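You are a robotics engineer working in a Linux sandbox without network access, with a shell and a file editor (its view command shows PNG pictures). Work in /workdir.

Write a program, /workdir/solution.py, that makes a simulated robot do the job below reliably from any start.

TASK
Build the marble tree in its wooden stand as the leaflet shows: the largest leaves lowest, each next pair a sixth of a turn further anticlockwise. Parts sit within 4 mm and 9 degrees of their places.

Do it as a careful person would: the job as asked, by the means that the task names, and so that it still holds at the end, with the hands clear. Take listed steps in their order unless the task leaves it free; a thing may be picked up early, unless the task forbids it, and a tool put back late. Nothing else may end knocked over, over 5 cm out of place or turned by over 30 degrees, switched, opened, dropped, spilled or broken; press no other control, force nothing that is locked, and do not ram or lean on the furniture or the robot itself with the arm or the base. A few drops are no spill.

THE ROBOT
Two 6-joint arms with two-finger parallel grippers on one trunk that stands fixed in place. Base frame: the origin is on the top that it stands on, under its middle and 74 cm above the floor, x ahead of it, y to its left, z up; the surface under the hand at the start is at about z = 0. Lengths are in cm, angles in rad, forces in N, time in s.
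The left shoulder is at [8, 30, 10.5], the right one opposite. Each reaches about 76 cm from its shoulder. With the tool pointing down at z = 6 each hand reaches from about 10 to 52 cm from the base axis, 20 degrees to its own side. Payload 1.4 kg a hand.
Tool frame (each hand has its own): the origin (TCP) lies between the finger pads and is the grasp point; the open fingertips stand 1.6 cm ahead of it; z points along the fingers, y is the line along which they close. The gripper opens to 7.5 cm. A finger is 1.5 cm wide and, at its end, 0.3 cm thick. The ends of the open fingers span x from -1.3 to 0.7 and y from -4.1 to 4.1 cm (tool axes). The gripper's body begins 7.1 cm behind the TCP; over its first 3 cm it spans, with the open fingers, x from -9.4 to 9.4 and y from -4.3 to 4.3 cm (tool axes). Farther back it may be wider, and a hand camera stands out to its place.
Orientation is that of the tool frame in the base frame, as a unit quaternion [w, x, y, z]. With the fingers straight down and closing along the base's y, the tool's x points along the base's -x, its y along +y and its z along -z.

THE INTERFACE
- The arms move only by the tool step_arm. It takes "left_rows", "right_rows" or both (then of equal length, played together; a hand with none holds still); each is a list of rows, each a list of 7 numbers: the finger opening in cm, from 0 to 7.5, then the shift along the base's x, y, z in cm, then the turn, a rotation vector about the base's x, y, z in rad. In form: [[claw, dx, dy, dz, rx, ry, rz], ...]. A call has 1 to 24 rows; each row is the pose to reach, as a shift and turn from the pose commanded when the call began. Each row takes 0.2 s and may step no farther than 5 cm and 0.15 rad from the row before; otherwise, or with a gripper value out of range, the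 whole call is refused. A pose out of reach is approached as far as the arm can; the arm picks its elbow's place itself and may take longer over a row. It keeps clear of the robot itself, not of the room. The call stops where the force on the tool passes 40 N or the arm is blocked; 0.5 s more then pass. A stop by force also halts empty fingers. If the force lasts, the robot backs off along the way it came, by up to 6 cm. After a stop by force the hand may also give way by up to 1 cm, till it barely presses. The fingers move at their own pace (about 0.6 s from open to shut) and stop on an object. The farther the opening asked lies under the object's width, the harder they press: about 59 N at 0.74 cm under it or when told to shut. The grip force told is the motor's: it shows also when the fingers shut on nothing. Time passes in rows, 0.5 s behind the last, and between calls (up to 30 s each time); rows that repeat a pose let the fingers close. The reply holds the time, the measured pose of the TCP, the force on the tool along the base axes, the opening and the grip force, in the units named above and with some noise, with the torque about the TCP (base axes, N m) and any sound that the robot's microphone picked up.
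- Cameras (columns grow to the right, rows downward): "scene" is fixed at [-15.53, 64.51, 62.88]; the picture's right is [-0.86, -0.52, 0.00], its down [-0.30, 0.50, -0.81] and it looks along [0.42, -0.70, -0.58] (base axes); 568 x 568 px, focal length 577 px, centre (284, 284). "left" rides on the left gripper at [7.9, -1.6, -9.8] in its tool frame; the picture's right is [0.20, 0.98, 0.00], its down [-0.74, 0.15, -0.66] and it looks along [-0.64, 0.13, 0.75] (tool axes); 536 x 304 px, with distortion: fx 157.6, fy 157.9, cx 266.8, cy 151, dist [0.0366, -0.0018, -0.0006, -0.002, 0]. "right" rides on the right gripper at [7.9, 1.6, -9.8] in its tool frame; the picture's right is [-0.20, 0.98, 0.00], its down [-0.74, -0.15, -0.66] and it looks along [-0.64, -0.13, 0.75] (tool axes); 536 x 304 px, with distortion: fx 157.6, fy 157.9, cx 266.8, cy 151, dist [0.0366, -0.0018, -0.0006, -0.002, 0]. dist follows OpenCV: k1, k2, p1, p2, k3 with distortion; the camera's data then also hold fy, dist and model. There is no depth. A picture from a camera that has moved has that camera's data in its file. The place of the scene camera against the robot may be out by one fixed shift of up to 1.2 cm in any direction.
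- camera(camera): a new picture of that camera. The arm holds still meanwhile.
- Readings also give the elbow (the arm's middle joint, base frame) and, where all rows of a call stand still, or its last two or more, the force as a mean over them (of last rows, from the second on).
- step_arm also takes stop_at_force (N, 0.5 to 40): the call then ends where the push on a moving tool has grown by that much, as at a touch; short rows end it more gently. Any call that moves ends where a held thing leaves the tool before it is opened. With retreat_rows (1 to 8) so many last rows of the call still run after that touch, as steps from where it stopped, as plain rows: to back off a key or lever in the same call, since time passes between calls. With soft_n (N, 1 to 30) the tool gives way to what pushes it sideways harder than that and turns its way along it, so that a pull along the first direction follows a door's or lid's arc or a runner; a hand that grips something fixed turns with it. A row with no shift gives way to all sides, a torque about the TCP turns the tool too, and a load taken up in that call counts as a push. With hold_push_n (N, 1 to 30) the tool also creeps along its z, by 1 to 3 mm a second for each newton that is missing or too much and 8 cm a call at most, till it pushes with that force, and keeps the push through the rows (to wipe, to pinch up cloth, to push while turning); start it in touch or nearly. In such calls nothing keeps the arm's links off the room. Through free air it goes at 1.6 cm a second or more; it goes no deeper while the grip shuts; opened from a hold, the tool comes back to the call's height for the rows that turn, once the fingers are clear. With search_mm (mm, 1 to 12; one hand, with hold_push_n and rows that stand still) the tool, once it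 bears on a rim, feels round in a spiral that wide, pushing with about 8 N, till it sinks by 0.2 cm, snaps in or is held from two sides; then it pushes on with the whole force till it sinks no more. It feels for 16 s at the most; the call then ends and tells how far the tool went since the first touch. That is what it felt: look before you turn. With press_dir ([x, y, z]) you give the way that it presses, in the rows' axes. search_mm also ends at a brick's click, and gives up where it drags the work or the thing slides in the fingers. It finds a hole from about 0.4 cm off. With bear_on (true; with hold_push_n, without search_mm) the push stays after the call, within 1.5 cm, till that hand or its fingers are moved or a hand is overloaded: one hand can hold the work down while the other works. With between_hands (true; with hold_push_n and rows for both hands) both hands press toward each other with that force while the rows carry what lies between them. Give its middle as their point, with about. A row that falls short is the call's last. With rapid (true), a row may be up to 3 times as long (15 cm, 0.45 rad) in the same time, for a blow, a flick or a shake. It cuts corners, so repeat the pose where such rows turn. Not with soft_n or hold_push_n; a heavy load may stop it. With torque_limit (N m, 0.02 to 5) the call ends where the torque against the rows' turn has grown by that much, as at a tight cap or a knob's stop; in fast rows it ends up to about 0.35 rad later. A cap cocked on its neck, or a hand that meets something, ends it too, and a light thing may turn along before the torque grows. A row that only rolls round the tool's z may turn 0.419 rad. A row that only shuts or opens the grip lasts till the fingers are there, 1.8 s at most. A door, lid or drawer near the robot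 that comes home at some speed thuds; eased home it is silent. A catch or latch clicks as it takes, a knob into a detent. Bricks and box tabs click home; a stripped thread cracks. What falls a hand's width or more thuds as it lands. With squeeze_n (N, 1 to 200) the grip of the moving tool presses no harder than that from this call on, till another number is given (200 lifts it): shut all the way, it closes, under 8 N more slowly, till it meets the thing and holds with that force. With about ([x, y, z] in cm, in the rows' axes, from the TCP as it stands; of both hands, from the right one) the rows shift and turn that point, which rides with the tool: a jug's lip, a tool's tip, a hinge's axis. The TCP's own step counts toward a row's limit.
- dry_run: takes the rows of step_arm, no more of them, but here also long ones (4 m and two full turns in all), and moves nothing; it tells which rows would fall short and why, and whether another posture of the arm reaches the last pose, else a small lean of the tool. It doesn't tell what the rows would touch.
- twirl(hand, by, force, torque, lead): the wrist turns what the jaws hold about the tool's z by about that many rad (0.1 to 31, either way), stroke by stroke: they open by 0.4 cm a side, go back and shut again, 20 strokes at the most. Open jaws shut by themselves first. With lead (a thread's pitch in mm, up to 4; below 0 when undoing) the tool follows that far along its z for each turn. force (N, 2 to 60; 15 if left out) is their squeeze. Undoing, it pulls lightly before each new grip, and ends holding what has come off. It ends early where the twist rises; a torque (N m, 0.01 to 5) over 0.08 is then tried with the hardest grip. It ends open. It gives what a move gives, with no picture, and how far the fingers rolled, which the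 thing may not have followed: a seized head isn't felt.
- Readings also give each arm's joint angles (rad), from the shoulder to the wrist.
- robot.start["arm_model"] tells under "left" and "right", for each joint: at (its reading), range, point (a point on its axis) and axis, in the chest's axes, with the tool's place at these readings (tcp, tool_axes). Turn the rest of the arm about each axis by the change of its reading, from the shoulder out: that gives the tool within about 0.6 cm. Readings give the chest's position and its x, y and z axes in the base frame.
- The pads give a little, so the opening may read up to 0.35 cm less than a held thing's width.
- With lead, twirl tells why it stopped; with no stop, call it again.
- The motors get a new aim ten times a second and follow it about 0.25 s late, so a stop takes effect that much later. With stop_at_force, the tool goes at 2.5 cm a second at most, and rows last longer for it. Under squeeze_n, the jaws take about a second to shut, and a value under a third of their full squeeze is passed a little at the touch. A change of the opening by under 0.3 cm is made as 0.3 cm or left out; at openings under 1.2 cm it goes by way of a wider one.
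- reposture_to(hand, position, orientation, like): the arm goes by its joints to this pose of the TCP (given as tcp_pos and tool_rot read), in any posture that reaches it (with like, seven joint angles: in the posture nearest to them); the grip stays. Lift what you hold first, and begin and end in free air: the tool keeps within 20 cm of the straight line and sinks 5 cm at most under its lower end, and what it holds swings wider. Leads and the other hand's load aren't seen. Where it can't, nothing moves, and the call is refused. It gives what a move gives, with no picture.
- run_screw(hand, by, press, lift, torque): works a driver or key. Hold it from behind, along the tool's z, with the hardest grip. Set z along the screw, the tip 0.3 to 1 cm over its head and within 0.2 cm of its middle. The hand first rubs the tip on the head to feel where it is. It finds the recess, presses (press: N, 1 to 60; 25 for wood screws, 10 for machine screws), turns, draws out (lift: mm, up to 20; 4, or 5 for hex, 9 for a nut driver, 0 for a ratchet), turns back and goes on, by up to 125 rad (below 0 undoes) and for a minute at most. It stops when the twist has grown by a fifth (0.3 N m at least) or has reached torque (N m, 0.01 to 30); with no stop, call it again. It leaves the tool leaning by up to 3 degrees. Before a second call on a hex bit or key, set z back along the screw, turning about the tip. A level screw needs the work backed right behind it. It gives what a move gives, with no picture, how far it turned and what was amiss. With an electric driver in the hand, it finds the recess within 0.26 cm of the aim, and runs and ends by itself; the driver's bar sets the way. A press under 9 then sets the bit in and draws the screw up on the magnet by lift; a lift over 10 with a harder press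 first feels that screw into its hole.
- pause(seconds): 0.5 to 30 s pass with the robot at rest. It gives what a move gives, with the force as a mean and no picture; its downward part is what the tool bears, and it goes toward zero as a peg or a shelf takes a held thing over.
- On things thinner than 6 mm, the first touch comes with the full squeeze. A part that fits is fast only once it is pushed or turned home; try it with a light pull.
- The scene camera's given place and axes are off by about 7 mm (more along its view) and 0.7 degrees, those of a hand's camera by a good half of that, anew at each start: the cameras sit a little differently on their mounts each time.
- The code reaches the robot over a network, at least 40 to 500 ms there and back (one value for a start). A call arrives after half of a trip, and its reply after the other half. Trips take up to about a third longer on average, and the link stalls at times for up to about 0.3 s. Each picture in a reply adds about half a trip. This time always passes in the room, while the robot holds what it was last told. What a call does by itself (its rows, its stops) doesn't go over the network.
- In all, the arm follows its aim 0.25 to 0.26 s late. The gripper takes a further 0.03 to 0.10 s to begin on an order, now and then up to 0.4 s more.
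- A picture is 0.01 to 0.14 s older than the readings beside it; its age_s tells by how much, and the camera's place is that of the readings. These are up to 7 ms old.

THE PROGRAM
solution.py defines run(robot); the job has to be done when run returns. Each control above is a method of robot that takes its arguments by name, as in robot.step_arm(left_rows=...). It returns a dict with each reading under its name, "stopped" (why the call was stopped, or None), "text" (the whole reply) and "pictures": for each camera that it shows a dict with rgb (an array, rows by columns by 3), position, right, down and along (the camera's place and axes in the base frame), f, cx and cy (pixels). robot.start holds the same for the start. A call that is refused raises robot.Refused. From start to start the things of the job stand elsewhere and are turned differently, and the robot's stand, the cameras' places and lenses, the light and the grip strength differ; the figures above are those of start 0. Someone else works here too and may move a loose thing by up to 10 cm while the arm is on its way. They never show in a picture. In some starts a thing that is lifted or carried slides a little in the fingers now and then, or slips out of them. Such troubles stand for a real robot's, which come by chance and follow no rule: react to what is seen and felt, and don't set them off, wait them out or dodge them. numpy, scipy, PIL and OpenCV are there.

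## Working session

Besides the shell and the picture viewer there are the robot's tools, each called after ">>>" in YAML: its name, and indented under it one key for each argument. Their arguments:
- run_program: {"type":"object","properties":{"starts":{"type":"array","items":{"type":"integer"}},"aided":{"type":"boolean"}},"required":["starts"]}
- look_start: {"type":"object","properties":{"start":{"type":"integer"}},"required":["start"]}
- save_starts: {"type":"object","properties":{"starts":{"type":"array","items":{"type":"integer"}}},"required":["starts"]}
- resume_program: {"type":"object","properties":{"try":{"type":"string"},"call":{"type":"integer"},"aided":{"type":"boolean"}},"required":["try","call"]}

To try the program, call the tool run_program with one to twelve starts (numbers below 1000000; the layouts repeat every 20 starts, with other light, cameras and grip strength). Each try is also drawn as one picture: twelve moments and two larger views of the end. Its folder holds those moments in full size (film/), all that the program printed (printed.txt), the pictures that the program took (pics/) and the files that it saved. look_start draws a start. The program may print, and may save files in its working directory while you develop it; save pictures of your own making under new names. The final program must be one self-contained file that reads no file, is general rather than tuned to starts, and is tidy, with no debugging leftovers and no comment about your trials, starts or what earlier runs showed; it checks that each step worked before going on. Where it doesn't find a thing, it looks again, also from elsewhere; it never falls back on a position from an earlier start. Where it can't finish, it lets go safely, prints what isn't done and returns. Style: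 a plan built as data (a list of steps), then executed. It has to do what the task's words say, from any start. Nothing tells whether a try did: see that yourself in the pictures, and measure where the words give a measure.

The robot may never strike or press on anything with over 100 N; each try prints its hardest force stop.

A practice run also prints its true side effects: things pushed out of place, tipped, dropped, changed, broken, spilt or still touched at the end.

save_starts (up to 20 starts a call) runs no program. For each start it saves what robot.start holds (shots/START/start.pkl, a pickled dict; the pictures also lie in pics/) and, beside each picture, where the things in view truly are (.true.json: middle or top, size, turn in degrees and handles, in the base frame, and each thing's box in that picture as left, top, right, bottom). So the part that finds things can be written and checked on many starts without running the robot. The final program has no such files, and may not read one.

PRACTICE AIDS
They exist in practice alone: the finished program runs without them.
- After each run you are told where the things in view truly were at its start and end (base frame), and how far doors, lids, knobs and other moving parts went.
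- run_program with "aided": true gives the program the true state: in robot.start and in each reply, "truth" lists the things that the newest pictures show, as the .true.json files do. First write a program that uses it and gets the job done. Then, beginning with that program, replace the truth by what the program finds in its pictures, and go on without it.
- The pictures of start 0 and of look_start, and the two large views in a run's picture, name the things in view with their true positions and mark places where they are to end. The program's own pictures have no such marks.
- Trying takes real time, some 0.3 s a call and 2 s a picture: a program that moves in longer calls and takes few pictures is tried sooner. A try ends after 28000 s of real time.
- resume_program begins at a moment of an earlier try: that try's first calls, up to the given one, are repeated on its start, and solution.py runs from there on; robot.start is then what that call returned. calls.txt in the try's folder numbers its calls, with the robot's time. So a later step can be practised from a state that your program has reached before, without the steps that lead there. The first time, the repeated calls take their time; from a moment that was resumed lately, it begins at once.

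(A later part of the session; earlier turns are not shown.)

```bash
cd /workdir && cat src/c_view.py src/d_filter.py
```

```text
# ---------------------------------------------------------------- pictures

def ramp(values, middle, width):
    return np.clip((values - middle) / width + 0.5, 0, 1)


def white_balance(picture):
    """Gains that make the paper and the walls in a picture neutral."""
    rgb = cv2.GaussianBlur(picture["rgb"].astype(np.float32), (0, 0), 1).reshape(-1, 3)
    pale = rgb[(rgb.min(1) > 0.76 * rgb.max(1)) & (rgb.max(1) > 110) & (rgb.max(1) < 250)]
    if len(pale) < 500:
        return np.ones(3)
    return np.clip([1, 1, 0.96] / np.median(pale / pale[:, 1:2], axis=0), 0.88, 1.14)


class View:
    """A hand camera's picture, with the frame that the camera rides in."""

    def __init__(self, picture, camera, gains):
        self.image = cv2.GaussianBlur((picture["rgb"] * gains).astype(np.float32), (0, 0), 0.6)
        self.hsv = cv2.cvtColor(self.image, cv2.COLOR_RGB2HSV)
        self.focal = np.array([picture["f"], picture.get("fy", picture["f"])])
        self.centre = np.array([picture["cx"], picture["cy"]])
        self.distortion = np.array(picture.get("dist", np.zeros(5)), float)
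        self.camera, self.masks = camera, {}

    def mask(self, colour):
        """How well each pixel has that colour, from 0 to 1; "dark" is the grippers'."""
        if colour not in self.masks:
            hue, saturation, value = cv2.split(self.hsv)
            if colour == "dark":
                mask = ramp(-saturation * value, -40, 20) * ramp(-value, -105, 30)
            elif colour in WEAK_COLOURS:
                red, green, blue = cv2.split(np.log(self.image + 8))
                tone = np.dstack([red - green, blue - green, np.maximum.reduce([red, green, blue]) - 4.5])
                traits = np.dstack([tone, tone - cv2.GaussianBlur(tone, (0, 0), 2.5), np.ones_like(hue)])
                mask = ramp(traits @ np.transpose(WEAK_COLOURS[colour]), 0, 3.5).prod(2)
            else:
                middle, tolerance, least, most = COLOURS[colour]
                mask = (ramp(-np.abs(wrap(hue - middle, 360)), -tolerance, 0.6 * tolerance)
                        * ramp(saturation, least, 0.14) * ramp(-saturation, -most, 0.14)
                        * ramp(saturation * value, 12, 8))
            self.masks[colour] = mask.astype(np.float32)
        return self.masks[colour]

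    def project(self, points):
        local = apply(inv(self.camera.pose()), points)
        x, y = np.moveaxis(local[..., :2] / np.maximum(local[..., 2:], 1e-3), -1, 0)
        k1, k2, p1, p2, k3 = self.distortion
        r2 = np.minimum(x * x + y * y, 6)
        gain = 1 + r2 * (k1 + r2 * (k2 + r2 * k3))
        bent = np.stack([x * gain + 2 * p1 * x * y + p2 * (r2 + 2 * x * x),
                         y * gain + p1 * (r2 + 2 * y * y) + 2 * p2 * x * y], -1)
        return bent * self.focal + self.centre

    def inside(self, pixels, margin=3):
        size = np.array(self.image.shape[1::-1])
        return ((pixels > margin) & (pixels < size - 1 - margin)).all(-1)

    def may_show(self, part):
        local = apply(inv(self.camera.pose()), part.pose()[:3, 3])
        return local[2] > 0 and np.linalg.norm(local) < 42

    def commands(self, part):
        """Whether the view is near and steep enough to tell that a part is gone."""
        sight = self.camera.pose()[:3, 3] - part.pose()[:3, 3]
        return np.linalg.norm(sight) < min(28, sight[2] / 0.6)


def sample(image, pixels):
    grid = pixels.astype(np.float32).reshape(len(pixels), -1, 2)
    values = cv2.remap(image, grid, None, cv2.INTER_LINEAR, borderMode=cv2.BORDER_REPLICATE)
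    return values.reshape(pixels.shape[:-1] + image.shape[2:])


class Outline:
    """The edges of one part that one view should show, and where the picture has them."""

    def __init__(self, view, part, others=()):
        self.view, self.part = view, part
        shape, place, eye = part.shape, part.pose(), view.camera.pose()[:3, 3]
        local_eye = apply(inv(place), eye)
        sight = unit(local_eye - shape.points)
        front1, front2 = (sight * shape.face1).sum(1) > 0, (sight * shape.face2).sum(1) > 0
        shown = np.choose(shape.kinds, [front1 | front2, front1 != front2, front1 & front2])
        index = np.flatnonzero(shown & view.inside(view.project(apply(place, shape.points))))
        index = index[~shape.hides(local_eye, shape.points[index])]
        across = unit(np.cross(shape.tangents[index], sight[index]))
        across *= np.where((across * (shape.face1 + shape.face2)[index]).sum(1) < 0, -1, 1)[:, None]
        points = apply(place, shape.points[index])
        beside = apply(place, shape.points[index] + 0.15 * across)
        border = (front1 != front2)[index] & ~shape.hides(local_eye, apply(inv(place), beside), 3)
        free = np.ones(len(index), bool)
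        for other in others:
            back = inv(other.pose())
            if other is not part and len(points) and other.may_hide(eye, place[:3, 3], shape.reach):
                swell = 0.12 if other.colour == "dark" != part.colour else -0.02
                for probe in (points, beside):
                    free &= ~other.shape.hides(apply(back, eye), apply(back, probe), swell=swell)
                if other.colour == part.colour:
                    border &= ~other.shape.hides(apply(back, eye), apply(back, beside), 3)
        index, points, beside = index[free], points[free], beside[free]
        self.local, self.border, self.colours = shape.points[index], border[free], shape.colours[index]
        self.brink = (front1 != front2)[index]  # Something else may show beyond it, if only a hole.
        pixels = view.project(points)
        along = (view.project(points + 0.01 * shape.tangents[index] @ place[:3, :3].T) - pixels) / 0.01
        self.spans = np.minimum(np.linalg.norm(along, axis=1) * shape.lengths[index], 4)
        self.spans[self.colours == "wood"] *= 0.25  # Wood on wood is a poor guide.
        self.normals = unit(along)[:, ::-1] * [1, -1]
        self.normals *= np.where(((view.project(beside) - pixels) * self.normals).sum(1) < 0, -1, 1)[:, None]

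    def __len__(self):
        return len(self.local)

    def pixels(self):
        return self.view.project(apply(self.part.pose(), self.local))

    def slack(self, aside):
        """How the whole outline may be off without the part being so: shifted, scaled and swollen (pixels)."""
        outward = ((self.pixels() - self.view.project(self.part.pose()[:3, 3])) * self.normals).sum(1)
        return np.c_[(1.2 if aside else 0.15) * self.normals, 0.025 * outward, 0.5 * self.border]

    def own_colour(self, pixels, index=slice(None)):
        values, colours = np.zeros(pixels.shape[:-1], np.float32), self.colours[index]
        for colour in set(colours):
            values[colours == colour] = sample(self.view.mask(colour), pixels[colours == colour])
        return values

    def patches(self):
        """The border points by colour, thinned out."""
        for colour in set(self.colours):
            index = np.flatnonzero(self.border & (self.colours == colour))
            if self.spans[index].sum() > 12:
                yield index[::1 + len(index) // 70], self.spans[index].sum()

    def scores(self, index, shifts):
        """How well these border points lie on the picture after each shift, from 0 to 1."""
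        pixels, normals = self.pixels()[index, None] + shifts, self.normals[index, None]
        inner, outer = (self.own_colour(pixels + depth * normals, index) for depth in (-1.7, 1.7))
        contrast = np.linalg.norm(sample(self.view.image, pixels + 1.2 * normals)
                                  - sample(self.view.image, pixels - 1.2 * normals), axis=2)
        merit = inner * (0.2 + 0.4 * (1 - outer) + 0.4 * contrast / (contrast + 20))
        return self.spans[index] @ merit / self.spans[index].sum()

    def match(self, reach):
        """For each edge point: how far outward the picture has it (pixels), and how surely."""
        steps = np.arange(-reach - 2, reach + 2.01, 0.5)
        pixels = self.pixels()[:, None] + steps[:, None] * self.normals[:, None]
        sideways = self.normals[:, None, ::-1] * [0.7, -0.7]
        profile = sum(sample(self.view.image, pixels + k * sideways) for k in (-1, 0, 1)) / 3
        own = self.own_colour(pixels)
        change = profile[:, 4:-2] - profile[:, 2:-4]
        slope = np.linalg.norm(change, axis=2)
        inner, outer = own[:, :-6], own[:, 6:]
        gate = inner * np.where(self.border[:, None], 1 - (0.85 if reach > 2 else 0.6) * outer,
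                                np.maximum(outer, 0.7 * self.brink[:, None]) * (reach <= 2))
        wood = self.colours == "wood"
        gate[wood] = inner[wood] * np.where(change[wood].sum(2) < 0, 1, 0.4 * (reach <= 2))
        steps = steps[3:-3]
        peaks = (slope[:, 1:-1] >= slope[:, :-2]) & (slope[:, 1:-1] > slope[:, 2:])
        merit = peaks * (np.sqrt(slope) * gate * np.exp(-(steps / reach) ** 2))[:, 1:-1]
        rows, best = np.arange(len(merit)), merit.argmax(1) + 1
        before, top, after = (slope[rows, best + k] for k in (-1, 0, 1))
        offsets = steps[best] + np.clip(0.25 * (before - after) / np.minimum(before - 2 * top + after, -1e-6), -0.25, 0.25)
        trust = (merit.max(1) > 0) * gate[rows, best] * top ** 2 / (top ** 2 + 10 ** 2)
        return offsets, trust

    def sharpness(self):
        """How closely all edges, the inner ones too, lie on the picture's."""
        if not len(self):
            return 0.0
        offsets, trust = self.match(1.5)
        return self.spans @ (trust * (np.exp(-(offsets / 0.6) ** 2) - 0.3))

    def agreement(self):
        """Length of border (pixels) that the picture confirms, and length that it should show."""
        if not len(self):
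            return np.zeros(2)
        offsets, trust = self.match(2)
        weights = self.spans * self.border
        return np.array([weights @ ((np.abs(offsets) < 1.3) & (trust > 0.15)), weights.sum()])


# ---------------------------------------------------------------- what is known of places

def spread(side, height, lean, turn):
    """Standard deviations of a pose, from cm and degrees."""
    return np.array([side, side, height, lean * DEG, lean * DEG, turn * DEG])


class Patch(namedtuple("Patch", "slopes shifts gains noise")):
    """A piece of outline, and what speaks for each shift of it in the picture."""

    def peaks(self):
        gains = self.gains.copy()
        for _ in range(3):
            best = gains.argmax()
            if gains[best] > 0:
                yield best
            gains[np.linalg.norm(self.shifts - self.shifts[best], axis=1) < 6] = 0


class Estimate:
    """A Kalman filter over small corrections to all frames: the arms', the cameras' and the parts'."""

    def __init__(self):
        self.mean, self.covariance = np.zeros(0), np.zeros((0, 0))

    def add(self, deviations):
        index = np.arange(len(deviations)) + len(self.mean)
        self.mean = np.r_[self.mean, np.zeros(len(index))]
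        self.covariance = np.pad(self.covariance, (0, len(index)))
        self.fade(index, 0, deviations)
        return index

    def fade(self, index, keep, deviations):
        """Keep that share of some corrections and add fresh doubt to them."""
        self.mean[index] *= keep
        self.covariance[index] *= keep
        self.covariance[:, index] *= keep
        self.covariance[index, index] += np.square(deviations)

    def save(self):
        return self.mean.copy(), self.covariance.copy()

    def restore(self, saved):
        self.mean, self.covariance = saved[0].copy(), saved[1].copy()

    def slopes(self, view, part, points, directions):
        """How points of a part move along given directions in the picture with each correction."""
        pixels = view.project(points)
        pull = np.stack([((view.project(points + 1e-3 * axis) - pixels) * directions).sum(1) / 1e-3
                         for axis in np.eye(3)], 1)
        slopes = np.zeros((len(points), len(self.mean)))
        for sign, frame in ((1, part), (-1, view.camera)):
            while frame is not None:
                place = frame.pose()
                axes = place[:3, :3]
                local = np.c_[pull @ axes, np.cross(points - place[:3, 3], pull) @ axes]
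                slopes[:, frame.index] += sign * local @ frame.basis
                frame = frame.parent
        return slopes

    def lock(self, outlines):
        """Shifts that lay the outlines of one view roughly onto the picture and that agree with each other."""
        patches = []
        for outline in outlines:
            for index, length in outline.patches():
                middle = apply(outline.part.pose(), np.tile(outline.local[index].mean(0), (2, 1)))
                slopes = self.slopes(outline.view, outline.part, middle, np.eye(2))
                radius = int(np.clip(5 * np.sqrt(np.diag(slopes @ self.covariance @ slopes.T).max()), 4, 40))
                steps = np.arange(-radius, radius + 1, 1 + (radius > 12))
                shifts = np.stack(np.meshgrid(steps, steps), -1).reshape(-1, 2)
                gains = np.sqrt(min(length, 200)) * 3 * (outline.scores(index, shifts) - 0.42)
                noise = 1 + 0.03 * np.ptp(outline.pixels()[index], axis=0).max()
                patches.append(Patch(slopes, shifts, gains, noise))
        if not patches:
            return []
        patches.sort(key=lambda patch: -patch.gains.max())
        slopes = np.vstack([patch.slopes for patch in patches])
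        joint = 2 * slopes @ self.covariance @ slopes.T + np.diag(np.repeat([patch.noise ** 2 for patch in patches], 2))

        def grow(first, peak):
            mean, covariance, total, terms = np.zeros(len(joint)), joint, 0.0, []
            for i in [first] + [i for i in range(len(patches)) if i != first]:
                patch, own = patches[i], slice(2 * i, 2 * i + 2)
                misses, weight = patch.shifts - mean[own], np.linalg.inv(covariance[own, own])
                merits = patch.gains - 0.5 * (misses @ weight * misses).sum(1)
                best = peak if i == first else merits.argmax()
                if merits[best] > 0 or i == first:
                    gain = covariance[:, own] @ weight
                    mean, covariance = mean + gain @ misses[best], covariance - gain @ covariance[own]
                    total += merits[best]
                    terms.append((patch.slopes, patch.shifts[best], np.full(2, patch.noise ** -2), np.zeros((2, 1))))
            return total, terms

        return max([(0.0, [])] + [grow(i, peak) for i, patch in enumerate(patches) for peak in patch.peaks()],
                   key=lambda result: result[0])[1]

    def fit(self, views, parts, scenery=(), search=True, aside=()):
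        """Correct all frames so that the parts' edges lie where the views show them."""
        prior, weight = self.mean.copy(), np.linalg.inv(self.covariance)
        scenery = list(parts) + [part for part in scenery if part not in parts]

        def outlines():
            found = [Outline(view, part, scenery) for view in views for part in parts if view.may_show(part)]
            return [outline for outline in found if outline.spans @ outline.border > 12]

        def solve(terms, start):
            matrix, vector = weight.copy(), weight @ (prior - start)
            for slopes, misses, weights, slack in terms:
                columns = np.c_[slopes, misses, slack]
                sums, own = columns.T @ (columns * weights[:, None]), len(vector) + 1
                sums = sums[:own, :own] - sums[:own, own:] @ np.linalg.solve(
                    sums[own:, own:] + np.eye(slack.shape[1]), sums[own:, :own])
                matrix += sums[:-1, :-1]
                vector += sums[:-1, -1]
            self.mean = start + np.linalg.solve(matrix, vector)
            return matrix

        if search:
            found = outlines()
            solve([term for view in views for term in self.lock([o for o in found if o.view is view])], prior)
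        for reaches in ((6, 4, 3), (3, 2, 2, 1.5, 1.5))[0 if search else 1:]:
            found = outlines()
            for reach in reaches:
                terms = []
                for outline in found:
                    offsets, trust = outline.match(reach)
                    points = apply(outline.part.pose(), outline.local)
                    weights = trust * outline.spans / (1 + (offsets / (0.35 * reach)) ** 2) / max(reach, 2)
                    slopes = self.slopes(outline.view, outline.part, points, outline.normals)
                    terms.append((slopes, offsets, weights, outline.slack(outline.part in aside)))
                matrix = solve(terms, self.mean)
        self.covariance = np.linalg.inv(matrix)
        return {part: Sighting(*sum((o.agreement() for o in found if o.part is part), np.zeros(2))) for part in parts}


class Sighting(namedtuple("Sighting", "confirmed expected")):
    """How much of a part's border the pictures confirm, and how much they should show (pixels)."""

    def good(self, share=0.5):
        return self.expected > 25 and self.confirmed > share * self.expected

    def bad(self):
        return self.expected > 40 and self.confirmed < 0.35 * self.expected


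class Frame:
    """A pose in a parent frame (or in the room), known up to a correction that the estimate holds."""

    def __init__(self, estimate, parent, base, deviations):
        self.estimate, self.parent, self.base = estimate, parent, base
        self.index, self.basis = estimate.add(deviations), np.eye(6, len(deviations))

    def local(self):
        return self.base @ twisted(self.basis @ self.estimate.mean[self.index])

    def pose(self):
        return self.local() if self.parent is None else self.parent.pose() @ self.local()

    def put(self, place, deviations, parent=None, pivot=np.eye(4)):
        """Start afresh from this pose in the room. The deviations are in the axes of the pivot, a local frame."""
        self.parent, self.base = parent, place if parent is None else inv(parent.pose()) @ place
        axes = pivot[:3, :3]
        self.basis = np.block([[axes, np.cross(pivot[:3, 3], axes.T).T], [np.zeros((3, 3)), axes]])
        self.estimate.fade(self.index, 0, deviations)

    def turn(self, angle):
        self.base = self.base @ upright(np.zeros(3), angle)
        self.basis = np.kron(np.eye(2), rot(-UP * angle)) @ self.basis

    def loosen(self, deviations):
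        self.estimate.fade(self.index, 1, deviations)


class Part(Frame):
    def __init__(self, estimate, shape, colour, kind=None):
        super().__init__(estimate, None, np.eye(4), np.ones(6))
        self.shape, self.colour, self.kind = shape, colour, kind
        self.found = self.in_the_way = False  # A part that is missed still counts as an obstacle where it was.

    def may_hide(self, eye, middle, radius):
        """Whether the part comes near the line of sight to a ball."""
        sight, own = unit(middle - eye), self.pose()[:3, 3] - eye
        reach = 11 if self.colour == "dark" else self.shape.reach
        return np.linalg.norm(own - max(own @ sight, 0) * sight) < radius + reach
```

```bash
cd /workdir && cat src/e_kin.py src/f_arm.py
```

```text
# ---------------------------------------------------------------- the arms' kinematics

def about(axis, angle):
    out, i, j = np.eye(4), (axis + 1) % 3, (axis + 2) % 3
    out[i, i] = out[j, j] = np.cos(angle)
    out[j, i], out[i, j] = np.sin(angle), -np.sin(angle)
    return out


def aimed(position, heading, tilt):
    """The tool pointing down, then tilted forward, and facing that way."""
    return shift(*position) @ about(2, heading) @ about(1, np.pi - tilt)


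class Kinematics:
    """A turning base, three pitch joints, a sideways wrist joint and a roll joint."""
    AXES, JOINTS, MIDDLES = (2, 1, 1, 1, 0, 2), [0, 1, 3, 4, 5, 6], np.array([0, 0, 0, 0, np.pi / 2, 0])
    WRIST_AMENDS = np.array([24, 0, -6.5])  # The readings make up for what the wrist's offset does to the fingertips.

    def __init__(self, model, chest):
        points, mirror = np.array(model["point"])[self.JOINTS] + chest, np.sign(model["axis"][0][2])
        self.signs = np.array([mirror, 1, 1, 1, mirror, mirror])
        readings = self.read(model["at"])
        self.low, self.high = np.sort([self.read(ends) for ends in np.transpose(model["range"])], axis=0)
        self.base = points[0] * [1, 1, 0]
        shoulder, elbow, wrist = apply(about(2, -readings[0]), points[1:4] - self.base)
        upper, fore, axes = elbow - shoulder, wrist - elbow, np.array(model["tool_axes"]).T
        bend = np.arctan2(fore[0], fore[2]) - readings[1:3].sum()
        drop = mirror * (points[4] - points[3]) @ np.cross(model["axis"][5], model["axis"][4])
        self.zeros = np.array([0, 0, bend, -bend, 0, 0])
        self.links = [self.base, shoulder * [1, 0, 1], np.linalg.norm(upper) * UP, np.linalg.norm(fore) * UP,
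                      drop * UP, np.zeros(3)]
        self.tool = np.zeros(3)
        self.tool = (model["tcp"] + chest - self.chain(readings)[-1][:3, 3]) @ axes

    def read(self, readings):
        return self.signs * (np.array(readings)[self.JOINTS] - self.MIDDLES)

    def chain(self, angles):
        """The frames of the six joints and of the tool."""
        frames = [np.eye(4)]
        for link, axis, angle in zip(self.links, self.AXES, angles + self.zeros):
            frames.append(frames[-1] @ shift(*link) @ about(axis, angle))
        return frames[1:] + [frames[-1] @ shift(*self.tool)]

    def angles(self, tool):
        """The joint angles for a pose of the tool, elbow up; None if it is too far."""
        wrist = apply(tool, -self.tool) - self.base
        turn = np.arctan2(wrist[1], wrist[0])
        m = about(2, -turn) @ tool
        pitch = np.arctan2(m[0, 2], m[2, 2]) % (2 * np.pi)
        upper, fore, drop = (link[2] for link in self.links[2:5])
        out = np.hypot(*wrist[:2]) - self.links[1][0] - drop * np.sin(pitch)
        height = wrist[2] - self.links[1][2] - drop * np.cos(pitch)
        cosine = (out ** 2 + height ** 2 - upper ** 2 - fore ** 2) / (2 * upper * fore)
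        if abs(cosine) >= 1:
            return None
        elbow = np.arccos(cosine)
        shoulder = np.arctan2(out, height) - np.arctan2(fore * np.sin(elbow), upper + fore * cosine)
        return np.array([turn, shoulder, elbow, pitch - shoulder - elbow,
                         -np.arcsin(np.clip(m[1, 2], -1, 1)), np.arctan2(m[1, 0], m[1, 1])]) - self.zeros

    def margin(self, angles):
        """How far the joints stay from their limits, the elbow from being straight, and the wrist from the foot's axis."""
        if angles is None:
            return -1.0
        out = self.links[1][0] + np.sin(np.cumsum((angles + self.zeros)[1:4])) @ [link[2] for link in self.links[2:5]]
        return min((angles - self.low).min(), (self.high - angles).min(), angles[2] + self.zeros[2] - 0.35, out / 20 - 0.15)

    def steps(self, a, b, length, turn):
        """Joint angles from a (left out) to b, so close that the tool moves about that far from each to the next."""
        tools = [self.chain(angles)[-1] for angles in np.linspace(a, b, 4)]
        count = 3 * max(np.max(np.divide(apart(*pair), (length, turn))) for pair in zip(tools, tools[1:]))
        return np.linspace(a, b, int(count) + 2)[1:]

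    def errors(self, angles):
        """How the tool (in its axes) moves with each of the arm's faults; see ARM_DOUBT."""
        *joints, tool = self.chain(angles)
        axes = np.array([frame[:3, axis] for frame, axis in zip(joints, self.AXES)] + list(np.eye(3)[:2]))
        levers = tool[:3, 3] - np.array([frame[:3, 3] for frame in joints] + [self.base] * 2)
        twists = np.c_[np.cross(axes, levers) @ tool[:3, :3], axes @ tool[:3, :3]].T
        loads = np.cross(axes, levers - 12 * tool[:3, 2])[1:5, 2] / [25, 25, 10, 5]
        sags, shifts = twists[:, 1:5] * loads, np.r_[tool[:3, :3].T, np.zeros((3, 3))]
        twists[:, 3] += shifts @ self.WRIST_AMENDS
        return np.c_[twists, sags, shifts, np.eye(6)]



# ---------------------------------------------------------------- moving an arm

# An arm's faults: the six joints' offsets, its foot's lean, four joints' sag, and its foot's place.
ARM_DOUBT = [0.008] * 3 + [0.045] * 3 + [0.012] * 2 + [0.006] * 3 + [0.012] + [0.35, 0.4, 0.2]
POSTURE_DOUBT = spread(0.12, 0.12, 0.25, 0.25)  # What is left, and differs from posture to posture.
APPROACH = [(0, 1, 2.5), (0, 1, 2.5), (0, 0.5, 2), (0, 0, 1.5), (0, 0, 1), (0, 0, 0.5), (0, 0, 0)]
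LEAD_LIMIT = spread(2, 2, 5, 5)
WIDE_OPEN = 7.5
# The robot stops a hand when one of these balls (x, y, z, radius) meets the axis of the arm's own foot.
GUARD, FOOT_HEIGHT = np.array([(9.24, 1.56, -9.23, 7.56), (0, 5.6, -4.84, 7.19), (0, -5.6, -4.84, 7.19)]), 9.3


class Trouble(Exception):
    """Something went otherwise than planned; the step may be tried again."""


def gripper_balls():
    """Balls (x, y, z, radius) that cover the shut gripper, and how they move along y as it opens."""
    levels, fronts, thicknesses, _ = np.transpose(FINGER_SECTIONS)
    balls = []
    for z, side in product((1.5, 1.0, 0.4, -0.4, -1.3, -2.4, -3.8), (1, -1)):
        front, radius = np.interp(z, levels, fronts), np.interp(z, levels, thicknesses) / 2
        count = 2 + int((FINGER_BACK - front) / max(2 * radius, 0.8))
        balls += [(x, side * radius, z, radius, side / 2)
                  for x in np.linspace(front + radius, FINGER_BACK - radius, count)]
    balls += [(x, y, -7.2, 2.7, 0) for x, y in product((-8, -4.5, -1), (-3, 0, 3))]
    balls += [(x, y, -10.3, 3.0, 0) for x, y in product((3.5, 7.6), (-1.8, 1.8))]
    balls += [(-4.4, 0, z, 4.0, 0) for z in (-11.5, -15)]
    return np.array(balls)


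class Arm:
    """One arm: what it is told, what it reads, and where its hand, camera and fingers truly are."""
    BALLS = gripper_balls()

    def __init__(self, robot, side, estimate):
        start, picture = robot.start, robot.start["pictures"][side]
        self.robot, self.side, self.estimate = robot, side, estimate
        self.kinematics = Kinematics(start["arm_model"][side], np.array(start["chest position"]))
        self.angles = self.kinematics.read(start[f"{side}_joint angles"])
        self.hand = Frame(estimate, None, np.eye(4), np.r_[ARM_DOUBT, POSTURE_DOUBT])
        self.fingers = [Part(estimate, finger_shape(sign), "dark") for sign in (1, -1)]
        for finger in self.fingers:
            finger.put(np.eye(4), spread(0.03, 0.03, 0.1, 0.1), self.hand)
        self.take_in(start)
        self.command, self.opening, self.held = self.hand.base, min(self.width, WIDE_OPEN), None
        self.lead = np.array([0, 0, -0.4, 0, 0, 0])  # How far the command has to lie beyond the goal.
        axes = Rotation.from_matrix(np.transpose([picture["right"], picture["down"], picture["along"]]))
        mount = inv(self.hand.base) @ pose(axes.as_matrix(), picture["position"])
        self.camera = Frame(estimate, self.hand, mount, spread(0.3, 0.3, 0.4, 0.4))
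        self.gains = white_balance(picture)
        estimate.fit([View(picture, self.camera, self.gains)], self.fingers)

    def kept(self, angles):
        """The share of the posture's own error that still holds in another posture."""
        return np.exp(-(np.linalg.norm(angles - self.angles) / 0.6) ** 1.5)

    def take_in(self, reply):
        angles = self.kinematics.read(reply[f"{self.side}_joint angles"])
        keep = self.kept(angles)
        self.estimate.fade(self.hand.index[-6:], keep, POSTURE_DOUBT * np.sqrt(1 - keep ** 2))
        axes = Rotation.from_quat(np.roll(reply[f"{self.side}_tool_rot"], -1)).as_matrix()
        self.hand.base, self.hand.basis = pose(axes, reply[f"{self.side}_tcp_pos"]), self.kinematics.errors(angles)
        self.angles, self.width = angles, reply[f"{self.side}_grip_width"]
        for finger, sign in zip(self.fingers, (1, -1)):
            finger.base = shift(y=sign * self.width / 2)

    def look(self):
        reply = self.robot.camera(camera=self.side)
        self.take_in(reply)  # An arm at rest creeps.
        return View(reply["pictures"][self.side], self.camera, self.gains)

    def true_angles(self):
        angles = self.kinematics.angles(self.hand.pose())
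        return self.angles if angles is None else angles

    def reading_for(self, tool):
        """What the arm will read when its tool truly has that pose."""
        reading = tool @ inv(self.hand.pose()) @ self.hand.base
        for _ in range(2):
            angles = self.kinematics.angles(reading)
            if angles is None:
                raise Trouble("the place is out of reach")
            errors = self.estimate.mean[self.hand.index]
            errors[-6:] *= self.kept(angles)
            reading = tool @ inv(twisted(self.kinematics.errors(angles) @ errors))
        return reading

    def balls(self, angles, opening):
        """Balls that cover the gripper, and balls that cover the links."""
        *joints, tool = self.kinematics.chain(angles)
        centres = self.BALLS[:, :3] + opening * self.BALLS[:, 4:] * [0, 1, 0]
        corners = np.array([frame[:3, 3] for frame in joints[1:5]])
        links = np.vstack([np.linspace(a, b, count) for a, b, count in zip(corners, corners[1:], (8, 8, 3))])
        return np.c_[apply(tool, centres), self.BALLS[:, 3]], np.c_[links, np.full(len(links), 4.2)]

    def leeway(self, angles):
        """How far the hand stays from where the robot would stop it near the arm's own foot."""
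        tool = self.kinematics.chain(angles)[-1]
        if np.hypot(*(tool[:3, 3] - self.kinematics.base)[:2]) > 28:
            return 10.0
        tool = tool @ inv(twisted(self.kinematics.errors(angles) @ self.estimate.mean[self.hand.index]))
        centres = apply(tool, GUARD[:, :3] * [1, 1 if self.side == "right" else -1, 1]) - self.kinematics.base
        centres[:, 2] = np.maximum(centres[:, 2] - FOOT_HEIGHT, 0)
        return (np.linalg.norm(centres, axis=1) - GUARD[:, 3]).min()

    def effort(self, tool, rise=0.0):
        """How awkward that pose is, and the same one raised; infinite if either is out of reach."""
        margin, postures = np.inf, [self.kinematics.angles(shift(z=z) @ tool) for z in ((rise, 0) if rise else (0,))]
        for angles in postures:
            margin = min(margin, self.kinematics.margin(angles))
            if margin > 0.1:
                leeway = self.leeway(angles)
                margin = min(margin, 0.12 * leeway if leeway < 4 else 1)
        return 0.1 / margin + 2 * angles[4] ** 2 + 0.5 * angles[5] ** 2 if margin > 0.1 else np.inf

    def rows(self, poses):
        return {f"{self.side}_rows": [np.r_[self.opening, p[:3, 3] - self.command[:3, 3],
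                                            rotvec(p[:3, :3] @ self.command[:3, :3].T)].tolist() for p in poses]}

    def may_go(self, poses):
        """Whether the robot would let the hand pass through these poses."""
        return "fall short" not in self.robot.dry_run(**self.rows(poses))["text"]

    def follow(self, poses, opening=None):
        """Command these poses one after the other, with more between them where they lie far apart."""
        self.opening = self.opening if opening is None else opening
        path = []
        for a, b in zip([self.command] + poses, poses):
            count = max(1, int(np.ceil(max(np.divide(apart(a, b), (4.5, 0.14))))))
            path += [between(a, b, (k + 1) / count) for k in range(count)]
        while path:
            chunk, path = path[:24], path[24:]
            reply = self.robot.step_arm(**self.rows(chunk))
            self.take_in(reply)
            fell_short = "out of reach" in reply["text"]
            self.command = self.hand.base if reply["stopped"] or fell_short else chunk[-1]
            if self.held and self.width < 0.5 * self.held.kind.width:
                self.held.found, self.held.in_the_way, self.held = False, False, None
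                raise Trouble("the part has slipped out of the fingers")
            if reply["stopped"] or fell_short:
                raise Trouble(reply["stopped"] or "the arm fell short")

    def set_fingers(self, opening):
        self.follow([self.command] * 2, opening)

    def radial_axes(self):
        return rot(UP * self.angles[0])

    def aim_for(self, frame, goal):
        """The command that brings the hand, or the part in it, down to that pose."""
        reading, axes = self.reading_for(goal @ inv(frame.pose()) @ self.hand.pose()), self.radial_axes()
        return pose(rot(axes @ self.lead[3:]) @ reading[:3, :3], reading[:3, 3] + axes @ self.lead[:3])

    def miss(self, frame, goal):
        place, axes = frame.pose(), self.radial_axes()
        return np.r_[(place[:3, 3] - goal[:3, 3]) @ axes, rotvec(place[:3, :3] @ goal[:3, :3].T) @ axes]

    def settle(self, frame, goal, tolerance, tries):
        """Come to rest at a pose. Friction lets only the same approach end alike, so it is repeated, better aimed."""
        for _ in range(tries):
            aim = self.aim_for(frame, goal)
            self.follow([shift(*self.radial_axes() @ offset) @ aim for offset in APPROACH])
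            miss = self.miss(frame, goal)
            gains = np.where(np.abs(miss) > spread(0.15, 0.15, 1, 1), 1, [0.5, 0.5, 0.5, 0, 0, 0])
            self.lead = np.clip(self.lead - gains * miss, -LEAD_LIMIT, LEAD_LIMIT)
            if within(miss, tolerance):
                return

    def glide(self, frame, goals):
        self.follow([self.aim_for(frame, goal) for goal in goals])

    def rise(self, height, opening=None):
        """Go straight up, as far as that is in reach."""
        steps = [shift(z=z) @ self.hand.pose() for z in np.arange(1, height + 1.01)]
        self.follow([self.reading_for(step) for step in steps if self.effort(step) < np.inf], opening)

    def swing(self, stations, opening=None):
        """Go by way of these true poses, with the joints turning evenly from each to the next."""
        ends = [self.angles] + [self.kinematics.angles(self.reading_for(station)) for station in stations]
        path = []
        for a, b in zip(ends, ends[1:]):
            leg = [self.kinematics.chain(angles)[-1] for angles in self.kinematics.steps(a, b, 3.5, 0.12)]
            path += leg + leg[-1:]
        self.follow(path, opening)


def within(miss, tolerance):
    """Whether a miss is small: sideways under the tolerance, and in height and angle to match."""
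    return (np.hypot(*miss[:2]) < tolerance and abs(miss[2]) < 1.5 * tolerance
            and np.abs(miss[3:]).max() < 22 * DEG * tolerance)
```

```bash
cd /workdir && cat src/g_bench.py src/h_plan.py
```

```text
# ---------------------------------------------------------------- finding the parts and keeping track of them

# A kind of part. It looks the same after a turn by its symmetry; the fingers take it at that width,
# with that opening, with their tips at that level over its foot, and from these headings.
Kind = namedtuple("Kind", "name shape colour symmetry width opening level headings")
ALL_ROUND = np.arange(0, 360, 15) * DEG
STAND = Kind("stand", stand_shape(), "wood", 60 * DEG, None, None, None, None)
TRUNK = Kind("trunk piece", trunk_shape(), "brown", 60 * DEG, PEG, 3.0, 1.95, np.arange(30, 360, 60) * DEG)
BUD = Kind("bud", bud_shape(), "pink", 60 * DEG, 3.3, 5.0, 1.1, ALL_ROUND)
LEAF = {colour: Kind(f"{colour} leaf pair", leaf_shape(colour), colour, 180 * DEG, 2 * HUB, 3.8, 0.42, ALL_ROUND)
        for colour in LEAVES}
KIT = [STAND, *LEAF.values(), BUD] + [TRUNK] * len(LEAVES)

CELL = 0.25
GRID = np.stack(np.meshgrid(np.arange(6, 48, CELL), np.arange(-60, 60, CELL), indexing="ij"), -1)
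HEX_TURNS = np.arange(-30, 30, 2) * DEG
NO_SCORES = np.zeros(len(HEX_TURNS))


def chart(view, colour, height):
    """A colour's mask laid onto a level, as if seen from above."""
    points = np.dstack([GRID, np.full(GRID.shape[:2], height)])
    pixels, sight = view.project(points), view.camera.pose()[:3, 3] - points
    usable = view.inside(pixels) & (np.linalg.norm(sight, axis=2) < min(48, sight[0, 0, 2] / 0.35))
    return sample(view.mask(colour), pixels) * usable


def stamp(shape, yaw, swell=0.0):
    """A part's footprint in the chart's cells."""
    middle = int((shape.reach + 3) / CELL)
    canvas = np.ones((2 * middle + 1,) * 2, np.uint8)
    corners = shape.footprint @ rot(UP * yaw)[:2, :2].T / CELL + middle
    cv2.fillPoly(canvas, [corners[:, ::-1].round().astype(np.int32)], 0)
    return (cv2.distanceTransform(canvas, cv2.DIST_L2, 3) * CELL <= swell).astype(np.float32)


def cover(cells, stamped):
    return cv2.filter2D(cells, -1, stamped / stamped.sum(), borderType=cv2.BORDER_CONSTANT)


def likely_places(view, kind, count):
    """Where a view has a patch of that part's colour and size."""
    cells = chart(view, kind.colour, 2.0 if kind is STAND else 1.1)
    if cells.sum() * CELL ** 2 < 2:
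        return
    yaws = np.arange(0, 180, 10) * DEG if kind.colour in LEAVES else [0.0]
    scores = np.array([cover(cells, stamp(kind.shape, yaw))
                       - cover(cells, stamp(kind.shape, yaw, 2.0) - stamp(kind.shape, yaw, 0.8)) for yaw in yaws])
    on_table = cover(chart(view, "table", 0), stamp(kind.shape, 0, 2.0) - stamp(kind.shape, 0, 0.8)) > 0.5
    for _ in range(count):
        turn, i, j = np.unravel_index(scores.argmax(), scores.shape)
        if scores[turn, i, j] < 0.25:
            return
        yield upright([*GRID[i, j], 0 if on_table[i, j] or kind is STAND else TRAY_FLOOR], yaws[turn])
        scores[:, np.linalg.norm(GRID - GRID[i, j], axis=2) < 2.5] = 0


class Bench:
    """The arms, the parts, and the tree as far as it is built."""

    def __init__(self, robot):
        self.estimate = Estimate()
        self.arms = [Arm(robot, side, self.estimate) for side in ("left", "right")]
        self.parts = [Part(self.estimate, kind.shape, kind.colour, kind) for kind in KIT]
        self.stand = self.parts[0]
        self.tree, self.views = [self.stand], []
        self.sides = np.array([-33.0, 33.0])  # How far to the right and to the left parts have been seen.

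    def other(self, arm):
        return self.arms[1 - self.arms.index(arm)]

    def scenery(self):
        return [part for part in self.parts if part.found] + [finger for arm in self.arms for finger in arm.fingers]

    def loose(self):
        return [part for part in self.parts if part not in self.tree + [arm.held for arm in self.arms]]

    def missing(self):
        return [part for part in [self.stand] + self.loose() if not part.found]

    def observe(self, *arms):
        """Look with these hands' cameras and bring all places up to date; tells how well each part showed."""
        self.views = views = [arm.look() for arm in arms]
        saved, parts = self.estimate.save(), self.scenery()
        chief = [part for arm in self.arms for part in (arm.held, *arm.fingers)] + self.tree[-2:]
        aside = [part for part in self.tree + self.loose() if part not in chief and any(arm.held for arm in arms)]
        sightings = self.estimate.fit(views, parts, aside=aside)
        astray = [part for part in parts if sightings[part].bad()]
        if astray:
            self.estimate.restore(saved)
            sightings.update(self.estimate.fit(views, [part for part in parts if part not in astray], parts, aside=aside))
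        for part in astray:
            if part in self.loose() and self.sighting([part], [view for view in views if view.commands(part)]).bad():
                part.found = False
        for view in views:
            sightings.update(self.search(view))
        return defaultdict(lambda: Sighting(0, 0), sightings)

    def sighting(self, parts, views):
        """How well some views show these parts, all taken together."""
        outlines = [Outline(view, part, self.scenery()) for view in views for part in parts]
        return Sighting(*sum((outline.agreement() for outline in outlines), np.zeros(2)))

    def search(self, view):
        """Look for the missing parts in a view."""
        sightings = {}
        for kind in {part.kind.name: part.kind for part in self.missing()}.values():
            for place in likely_places(view, kind, 10 if kind is TRUNK else 2):
                wanted = [part for part in self.missing() if part.kind is kind]
                taken = any(apart(place, part.pose())[0] < 2.4 for part in self.parts if part.found)
                if wanted and not taken:
                    part = min(wanted, key=lambda part: apart(place, part.pose())[0])
                    sightings[part] = self.try_place(view, part, place)
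        return sightings

    def try_place(self, view, part, place):
        """Take a part to be near that place if the view bears it out."""
        saved, base, basis = self.estimate.save(), part.base, part.basis
        part.put(place, spread(0.8, 0.03, 0.2, 1) if part is self.stand else spread(0.7, 0.06, 0.7, 8))
        sighting = self.estimate.fit([view], [part], self.scenery())[part]
        if sighting.good(0.55 if part is self.stand else 0.68):
            part.found = part.in_the_way = True
            across = np.r_[self.sides, place[1, 3]]
            self.sides = np.array([across.min(), across.max()])
        else:
            self.estimate.restore(saved)
            part.base, part.basis = base, basis
        return sighting

    def hex_scores(self, part):
        """How well the latest views would show a part after each of the HEX_TURNS."""
        scores = []
        for turn in HEX_TURNS:
            part.turn(turn)
            scores.append(sum(Outline(view, part, self.scenery()).sharpness() for view in self.views))
            part.turn(-turn)
        return np.array(scores)

    def find_turn(self, part, earlier=NO_SCORES):
        """Give a part the turn that its peg or socket shows, now and by earlier scores; returns the new scores."""
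        for _ in range(2):
            scores = earlier + self.hex_scores(part)
            best = sum(weight * np.roll(scores, k) for k, weight in enumerate((1, 2, 3, 2, 1), -2)).argmax()
            part.turn(HEX_TURNS[best])
            earlier, scores = np.roll([earlier, scores], len(HEX_TURNS) // 2 - best, axis=1)
            part.loosen(spread(0.05, 0, 0, 1.5))
            self.estimate.fit(self.views, [part], self.scenery(), search=False)
        return scores


# ---------------------------------------------------------------- planning grips and ways

MAST = np.array([(3, 0, z, 7) for z in range(0, 50, 6)], float)
LEAFLET_FOOT, LEAFLET_NORMAL = np.array([42.0, 0, 0]), np.array([-0.81, 0, 0.59])
ASIDE, CLUTTER = 6.5, 9.5  # That far beside the outermost parts, other things that tall may stand.
TILTS = np.array([25, 33, 16, 40, 8, 0, -8, -16, -24]) * DEG
OVER_PICK, OVER_PEG = 6.0, 3.0  # How high a way ends over a grip, and a carried part over a peg.
RANDOM = np.random.default_rng(0)

Move = namedtuple("Move", "cost arm part grip goal")


def grip_pose(kind, heading, tilt):
    """The tool's pose in a part's axes."""
    level = kind.level + (FINGER_BACK - FINGER_SECTIONS[-1][1]) * max(0, -np.sin(tilt))
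    return about(2, heading) @ aimed((-0.45, 0, level), 0, tilt) @ shift(-FINGER_BACK, 0, -FINGER_END)


class Room:
    """What an arm has to keep clear of."""

    def __init__(self, bench, arm, alone=False, target=None, sinks=0.0):
        self.arm, self.sides, clouds = arm, bench.sides + [-ASIDE, ASIDE], [np.full((1, 3), -99.0)]
        self.floor = -0.3 if alone else 1.5  # On its way a hand also clears parts that are not where it thinks.
        for part in bench.parts:
            if part.in_the_way and part is not arm.held:
                points = part.shape.points
                walls = (points[:, 2] > WING_PLATE) & (np.hypot(*points[:, :2].T) > HUB + 0.3)
                clouds.append(apply(part.pose(), points[walls] if part is target else points[::2]))
        self.points, other = cKDTree(np.vstack(clouds)), bench.other(arm)
        balls = np.vstack(other.balls(other.true_angles(), other.width)) + [0, 0, 0, 0.5]
        self.balls = MAST if alone else np.vstack([MAST, balls, balls - [0, 0, sinks, 0]])

    def gap(self, angles, opening, load=None):
        """The least distance of the arm, and of balls that ride with its tool, from everything."""
        gripper, links = self.arm.balls(angles, opening)
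        itself = min((cdist(gripper[:, :3], links[:8, :3]) - gripper[:, 3:] - links[:8, 3]).min() + 2,
                     3 * self.arm.leeway(angles))
        if load is not None:
            tool = self.arm.kinematics.chain(angles)[-1]
            gripper = np.vstack([gripper, np.c_[apply(tool, load), np.zeros(len(load))]])
        _, y, z, radii = gripper.T
        aside = (np.maximum(np.minimum(y - self.sides[0], self.sides[1] - y), z - CLUTTER) - radii).min()
        balls = np.vstack([gripper, links])
        centres = balls[:, :3]
        distances = [self.points.query(centres, distance_upper_bound=10)[0], centres[:, 2] - self.floor,
                     (cdist(centres, self.balls[:, :3]) - self.balls[:, 3]).min(1),
                     np.maximum((centres - LEAFLET_FOOT) @ LEAFLET_NORMAL, centres[:, 1])]
        return min(itself, aside, (np.min(distances, 0) - balls[:, 3]).min())

    def gap_at(self, tool, opening):
        angles = self.arm.kinematics.angles(tool)
        return -1.0 if angles is None else self.gap(angles, opening)

    def tightness(self, tool, opening):
        """The cost of coming down to a pose where there is little room; infinite where there is none."""
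        low, high = (self.gap_at(shift(z=z) @ tool, opening) for z in (0, 2.5))
        return 3 * max(0, 1.5 - high) + 3 * max(0, 0.8 - low) if min(low, high) > 0.3 else np.inf

    def route(self, goal, opening):
        """Stations of a free way to a pose; the last one is that pose."""
        arm, kinematics = self.arm, self.arm.kinematics
        first, last = arm.true_angles(), kinematics.angles(goal)
        if last is None:
            raise Trouble("the place is out of reach")
        load = apply(arm.held.local(), arm.held.shape.points[::5]) if arm.held else None
        ends = [(kinematics.chain(angles)[-1], self.gap(angles, opening, load)) for angles in (first, last)]

        def length(*stations):
            return np.linalg.norm(np.diff(stations, axis=0) * [3, 3, 2.5, 2, 1.5, 0.7], axis=1).sum()

        def free(postures, margin):
            for angles in RANDOM.permutation(postures):
                tool = kinematics.chain(angles)[-1]
                needed = min(margin, *(gap - 0.2 + 0.2 * apart(tool, end)[0] for end, gap in ends))
                if self.gap(angles, opening, load) < needed or kinematics.margin(angles) < 0:
                    return False
            return True

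        def extended(ways, via, margin):
            """One of these ways led on to the via, or None."""
            for way in ways[:1] + sorted(ways[1:], key=lambda way: length(way[-1], via))[:2]:
                if free(kinematics.steps(way[-1], via, 1.5, 0.1), margin):
                    ways.append(way + [via])
                    return ways[-1]
            return None

        for margin, count in ((3.5, 150), (2.2, 400), (1.4, 800)):
            outward, inward = [[first]], [[last]]
            if extended(outward, last, margin):
                return [goal]
            shares = np.clip(RANDOM.uniform(-0.3, 1.3, (count, 1)), 0, 1)
            vias = first + shares * (last - first) + RANDOM.normal(size=(count, 6)) * [0.25, 0.3, 0.3, 0.3, 0.15, 0.15]
            for via in sorted(vias, key=lambda via: length(first, via, last)):
                if kinematics.margin(via) > 0.15 and free([via], margin):
                    there, back = extended(outward, via, margin), extended(inward, via, margin)
                    if there and back:
                        return [kinematics.chain(angles)[-1] for angles in there[1:] + back[-2:0:-1]] + [goal]
        raise Trouble("there is no free way")


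def like_turns(kind):
    """The turns after which a part looks the same."""
    return np.arange(0, 359 * DEG, kind.symmetry)


def best_goal(bench, arm, goals, rise):
    """The number of the goal to which a hand brings its part most easily; None if it gets to none."""
    room, part = Room(bench, arm, alone=True), arm.held
    tools = [goal @ inv(part.local()) for goal in goals]
    costs = [arm.effort(tool, rise) + room.tightness(tool, part.kind.opening) for tool in tools]
    return int(np.argmin(costs)) if min(costs, default=np.inf) < np.inf else None


def upright_grips(kind):
    """Grips for a part that stands on its foot, with their costs."""
    return [(0.3 * rank + 0.4 * (kind.colour in LEAVES) * np.cos(heading) ** 2, grip_pose(kind, heading, tilt))
            for (rank, tilt), heading in product(enumerate(TILTS), kind.headings)]


def best_move(bench, arms, part, place, goals, rise):
    """The handiest arm and grip to take a part from a place to one of the goals; None if there is none."""
    kind, moves = part.kind, []
    for arm, (cost, grip) in product(arms, upright_grips(kind)):
        cost += 0.5 * arm.effort(place @ grip, OVER_PICK)
        if cost < np.inf:
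            moves += [Move(cost + arm.effort(goal @ grip, rise), arm, part, grip, goal) for goal in goals]
    rooms, best = {arm: Room(bench, arm, alone=True, target=part) for arm in arms}, None
    for move in sorted((move for move in moves if move.cost < np.inf), key=lambda move: move.cost):
        if best and best.cost <= move.cost:
            break
        cost = move.cost + sum(rooms[move.arm].tightness(end @ move.grip, kind.opening) for end in (place, move.goal))
        if cost < (best.cost if best else np.inf):
            best = move._replace(cost=cost)
    return best


def viewpoints(room, target, bearings, distances, elevations, opening):
    """Poses from which an arm's camera sees a point well, the best first. Bearings come with their costs."""
    arm, options = room.arm, []
    mount = arm.camera.local()
    probes = target + 1.6 * np.vstack([np.eye(3), -np.eye(3)])
    fingers = [(finger.shape, shift(y=-sign * opening / 2)) for finger, sign in zip(arm.fingers, (1, -1))]
    for elevation, tilt, turn in product(elevations, (20, 35, 50, 65, 80, 95), (-50, -35, -18, 0, 18, 35, 50)):
        sight = np.array([np.cos(elevation * DEG), 0, -np.sin(elevation * DEG)])
        level = aimed(np.zeros(3), turn * DEG, tilt * DEG)
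        x, y, z = sight @ (level @ mount)[:3, :3]
        if abs(x) > 1.0 * z or not -0.6 * z < y < 0.35 * z:
            continue
        for (bearing, cost), distance in product(bearings, distances):
            tool = upright(target, bearing) @ shift(*(-distance * sight - apply(level, mount[:3, 3]))) @ level
            cost += distance / 6 + abs(elevation - elevations[0]) / 40 + 0.25 * arm.effort(tool) + 0.5 * (x / z) ** 2
            if cost < np.inf:
                options.append((cost, tool))
    for _, tool in sorted(options, key=lambda option: option[0]):
        local = apply(inv(tool), probes)
        if (not any(shape.hides(apply(back, mount[:3, 3]), apply(back, local), swell=0.3).any() for shape, back in fingers)
                and room.gap_at(tool, opening) > 2.6):
            yield tool
```

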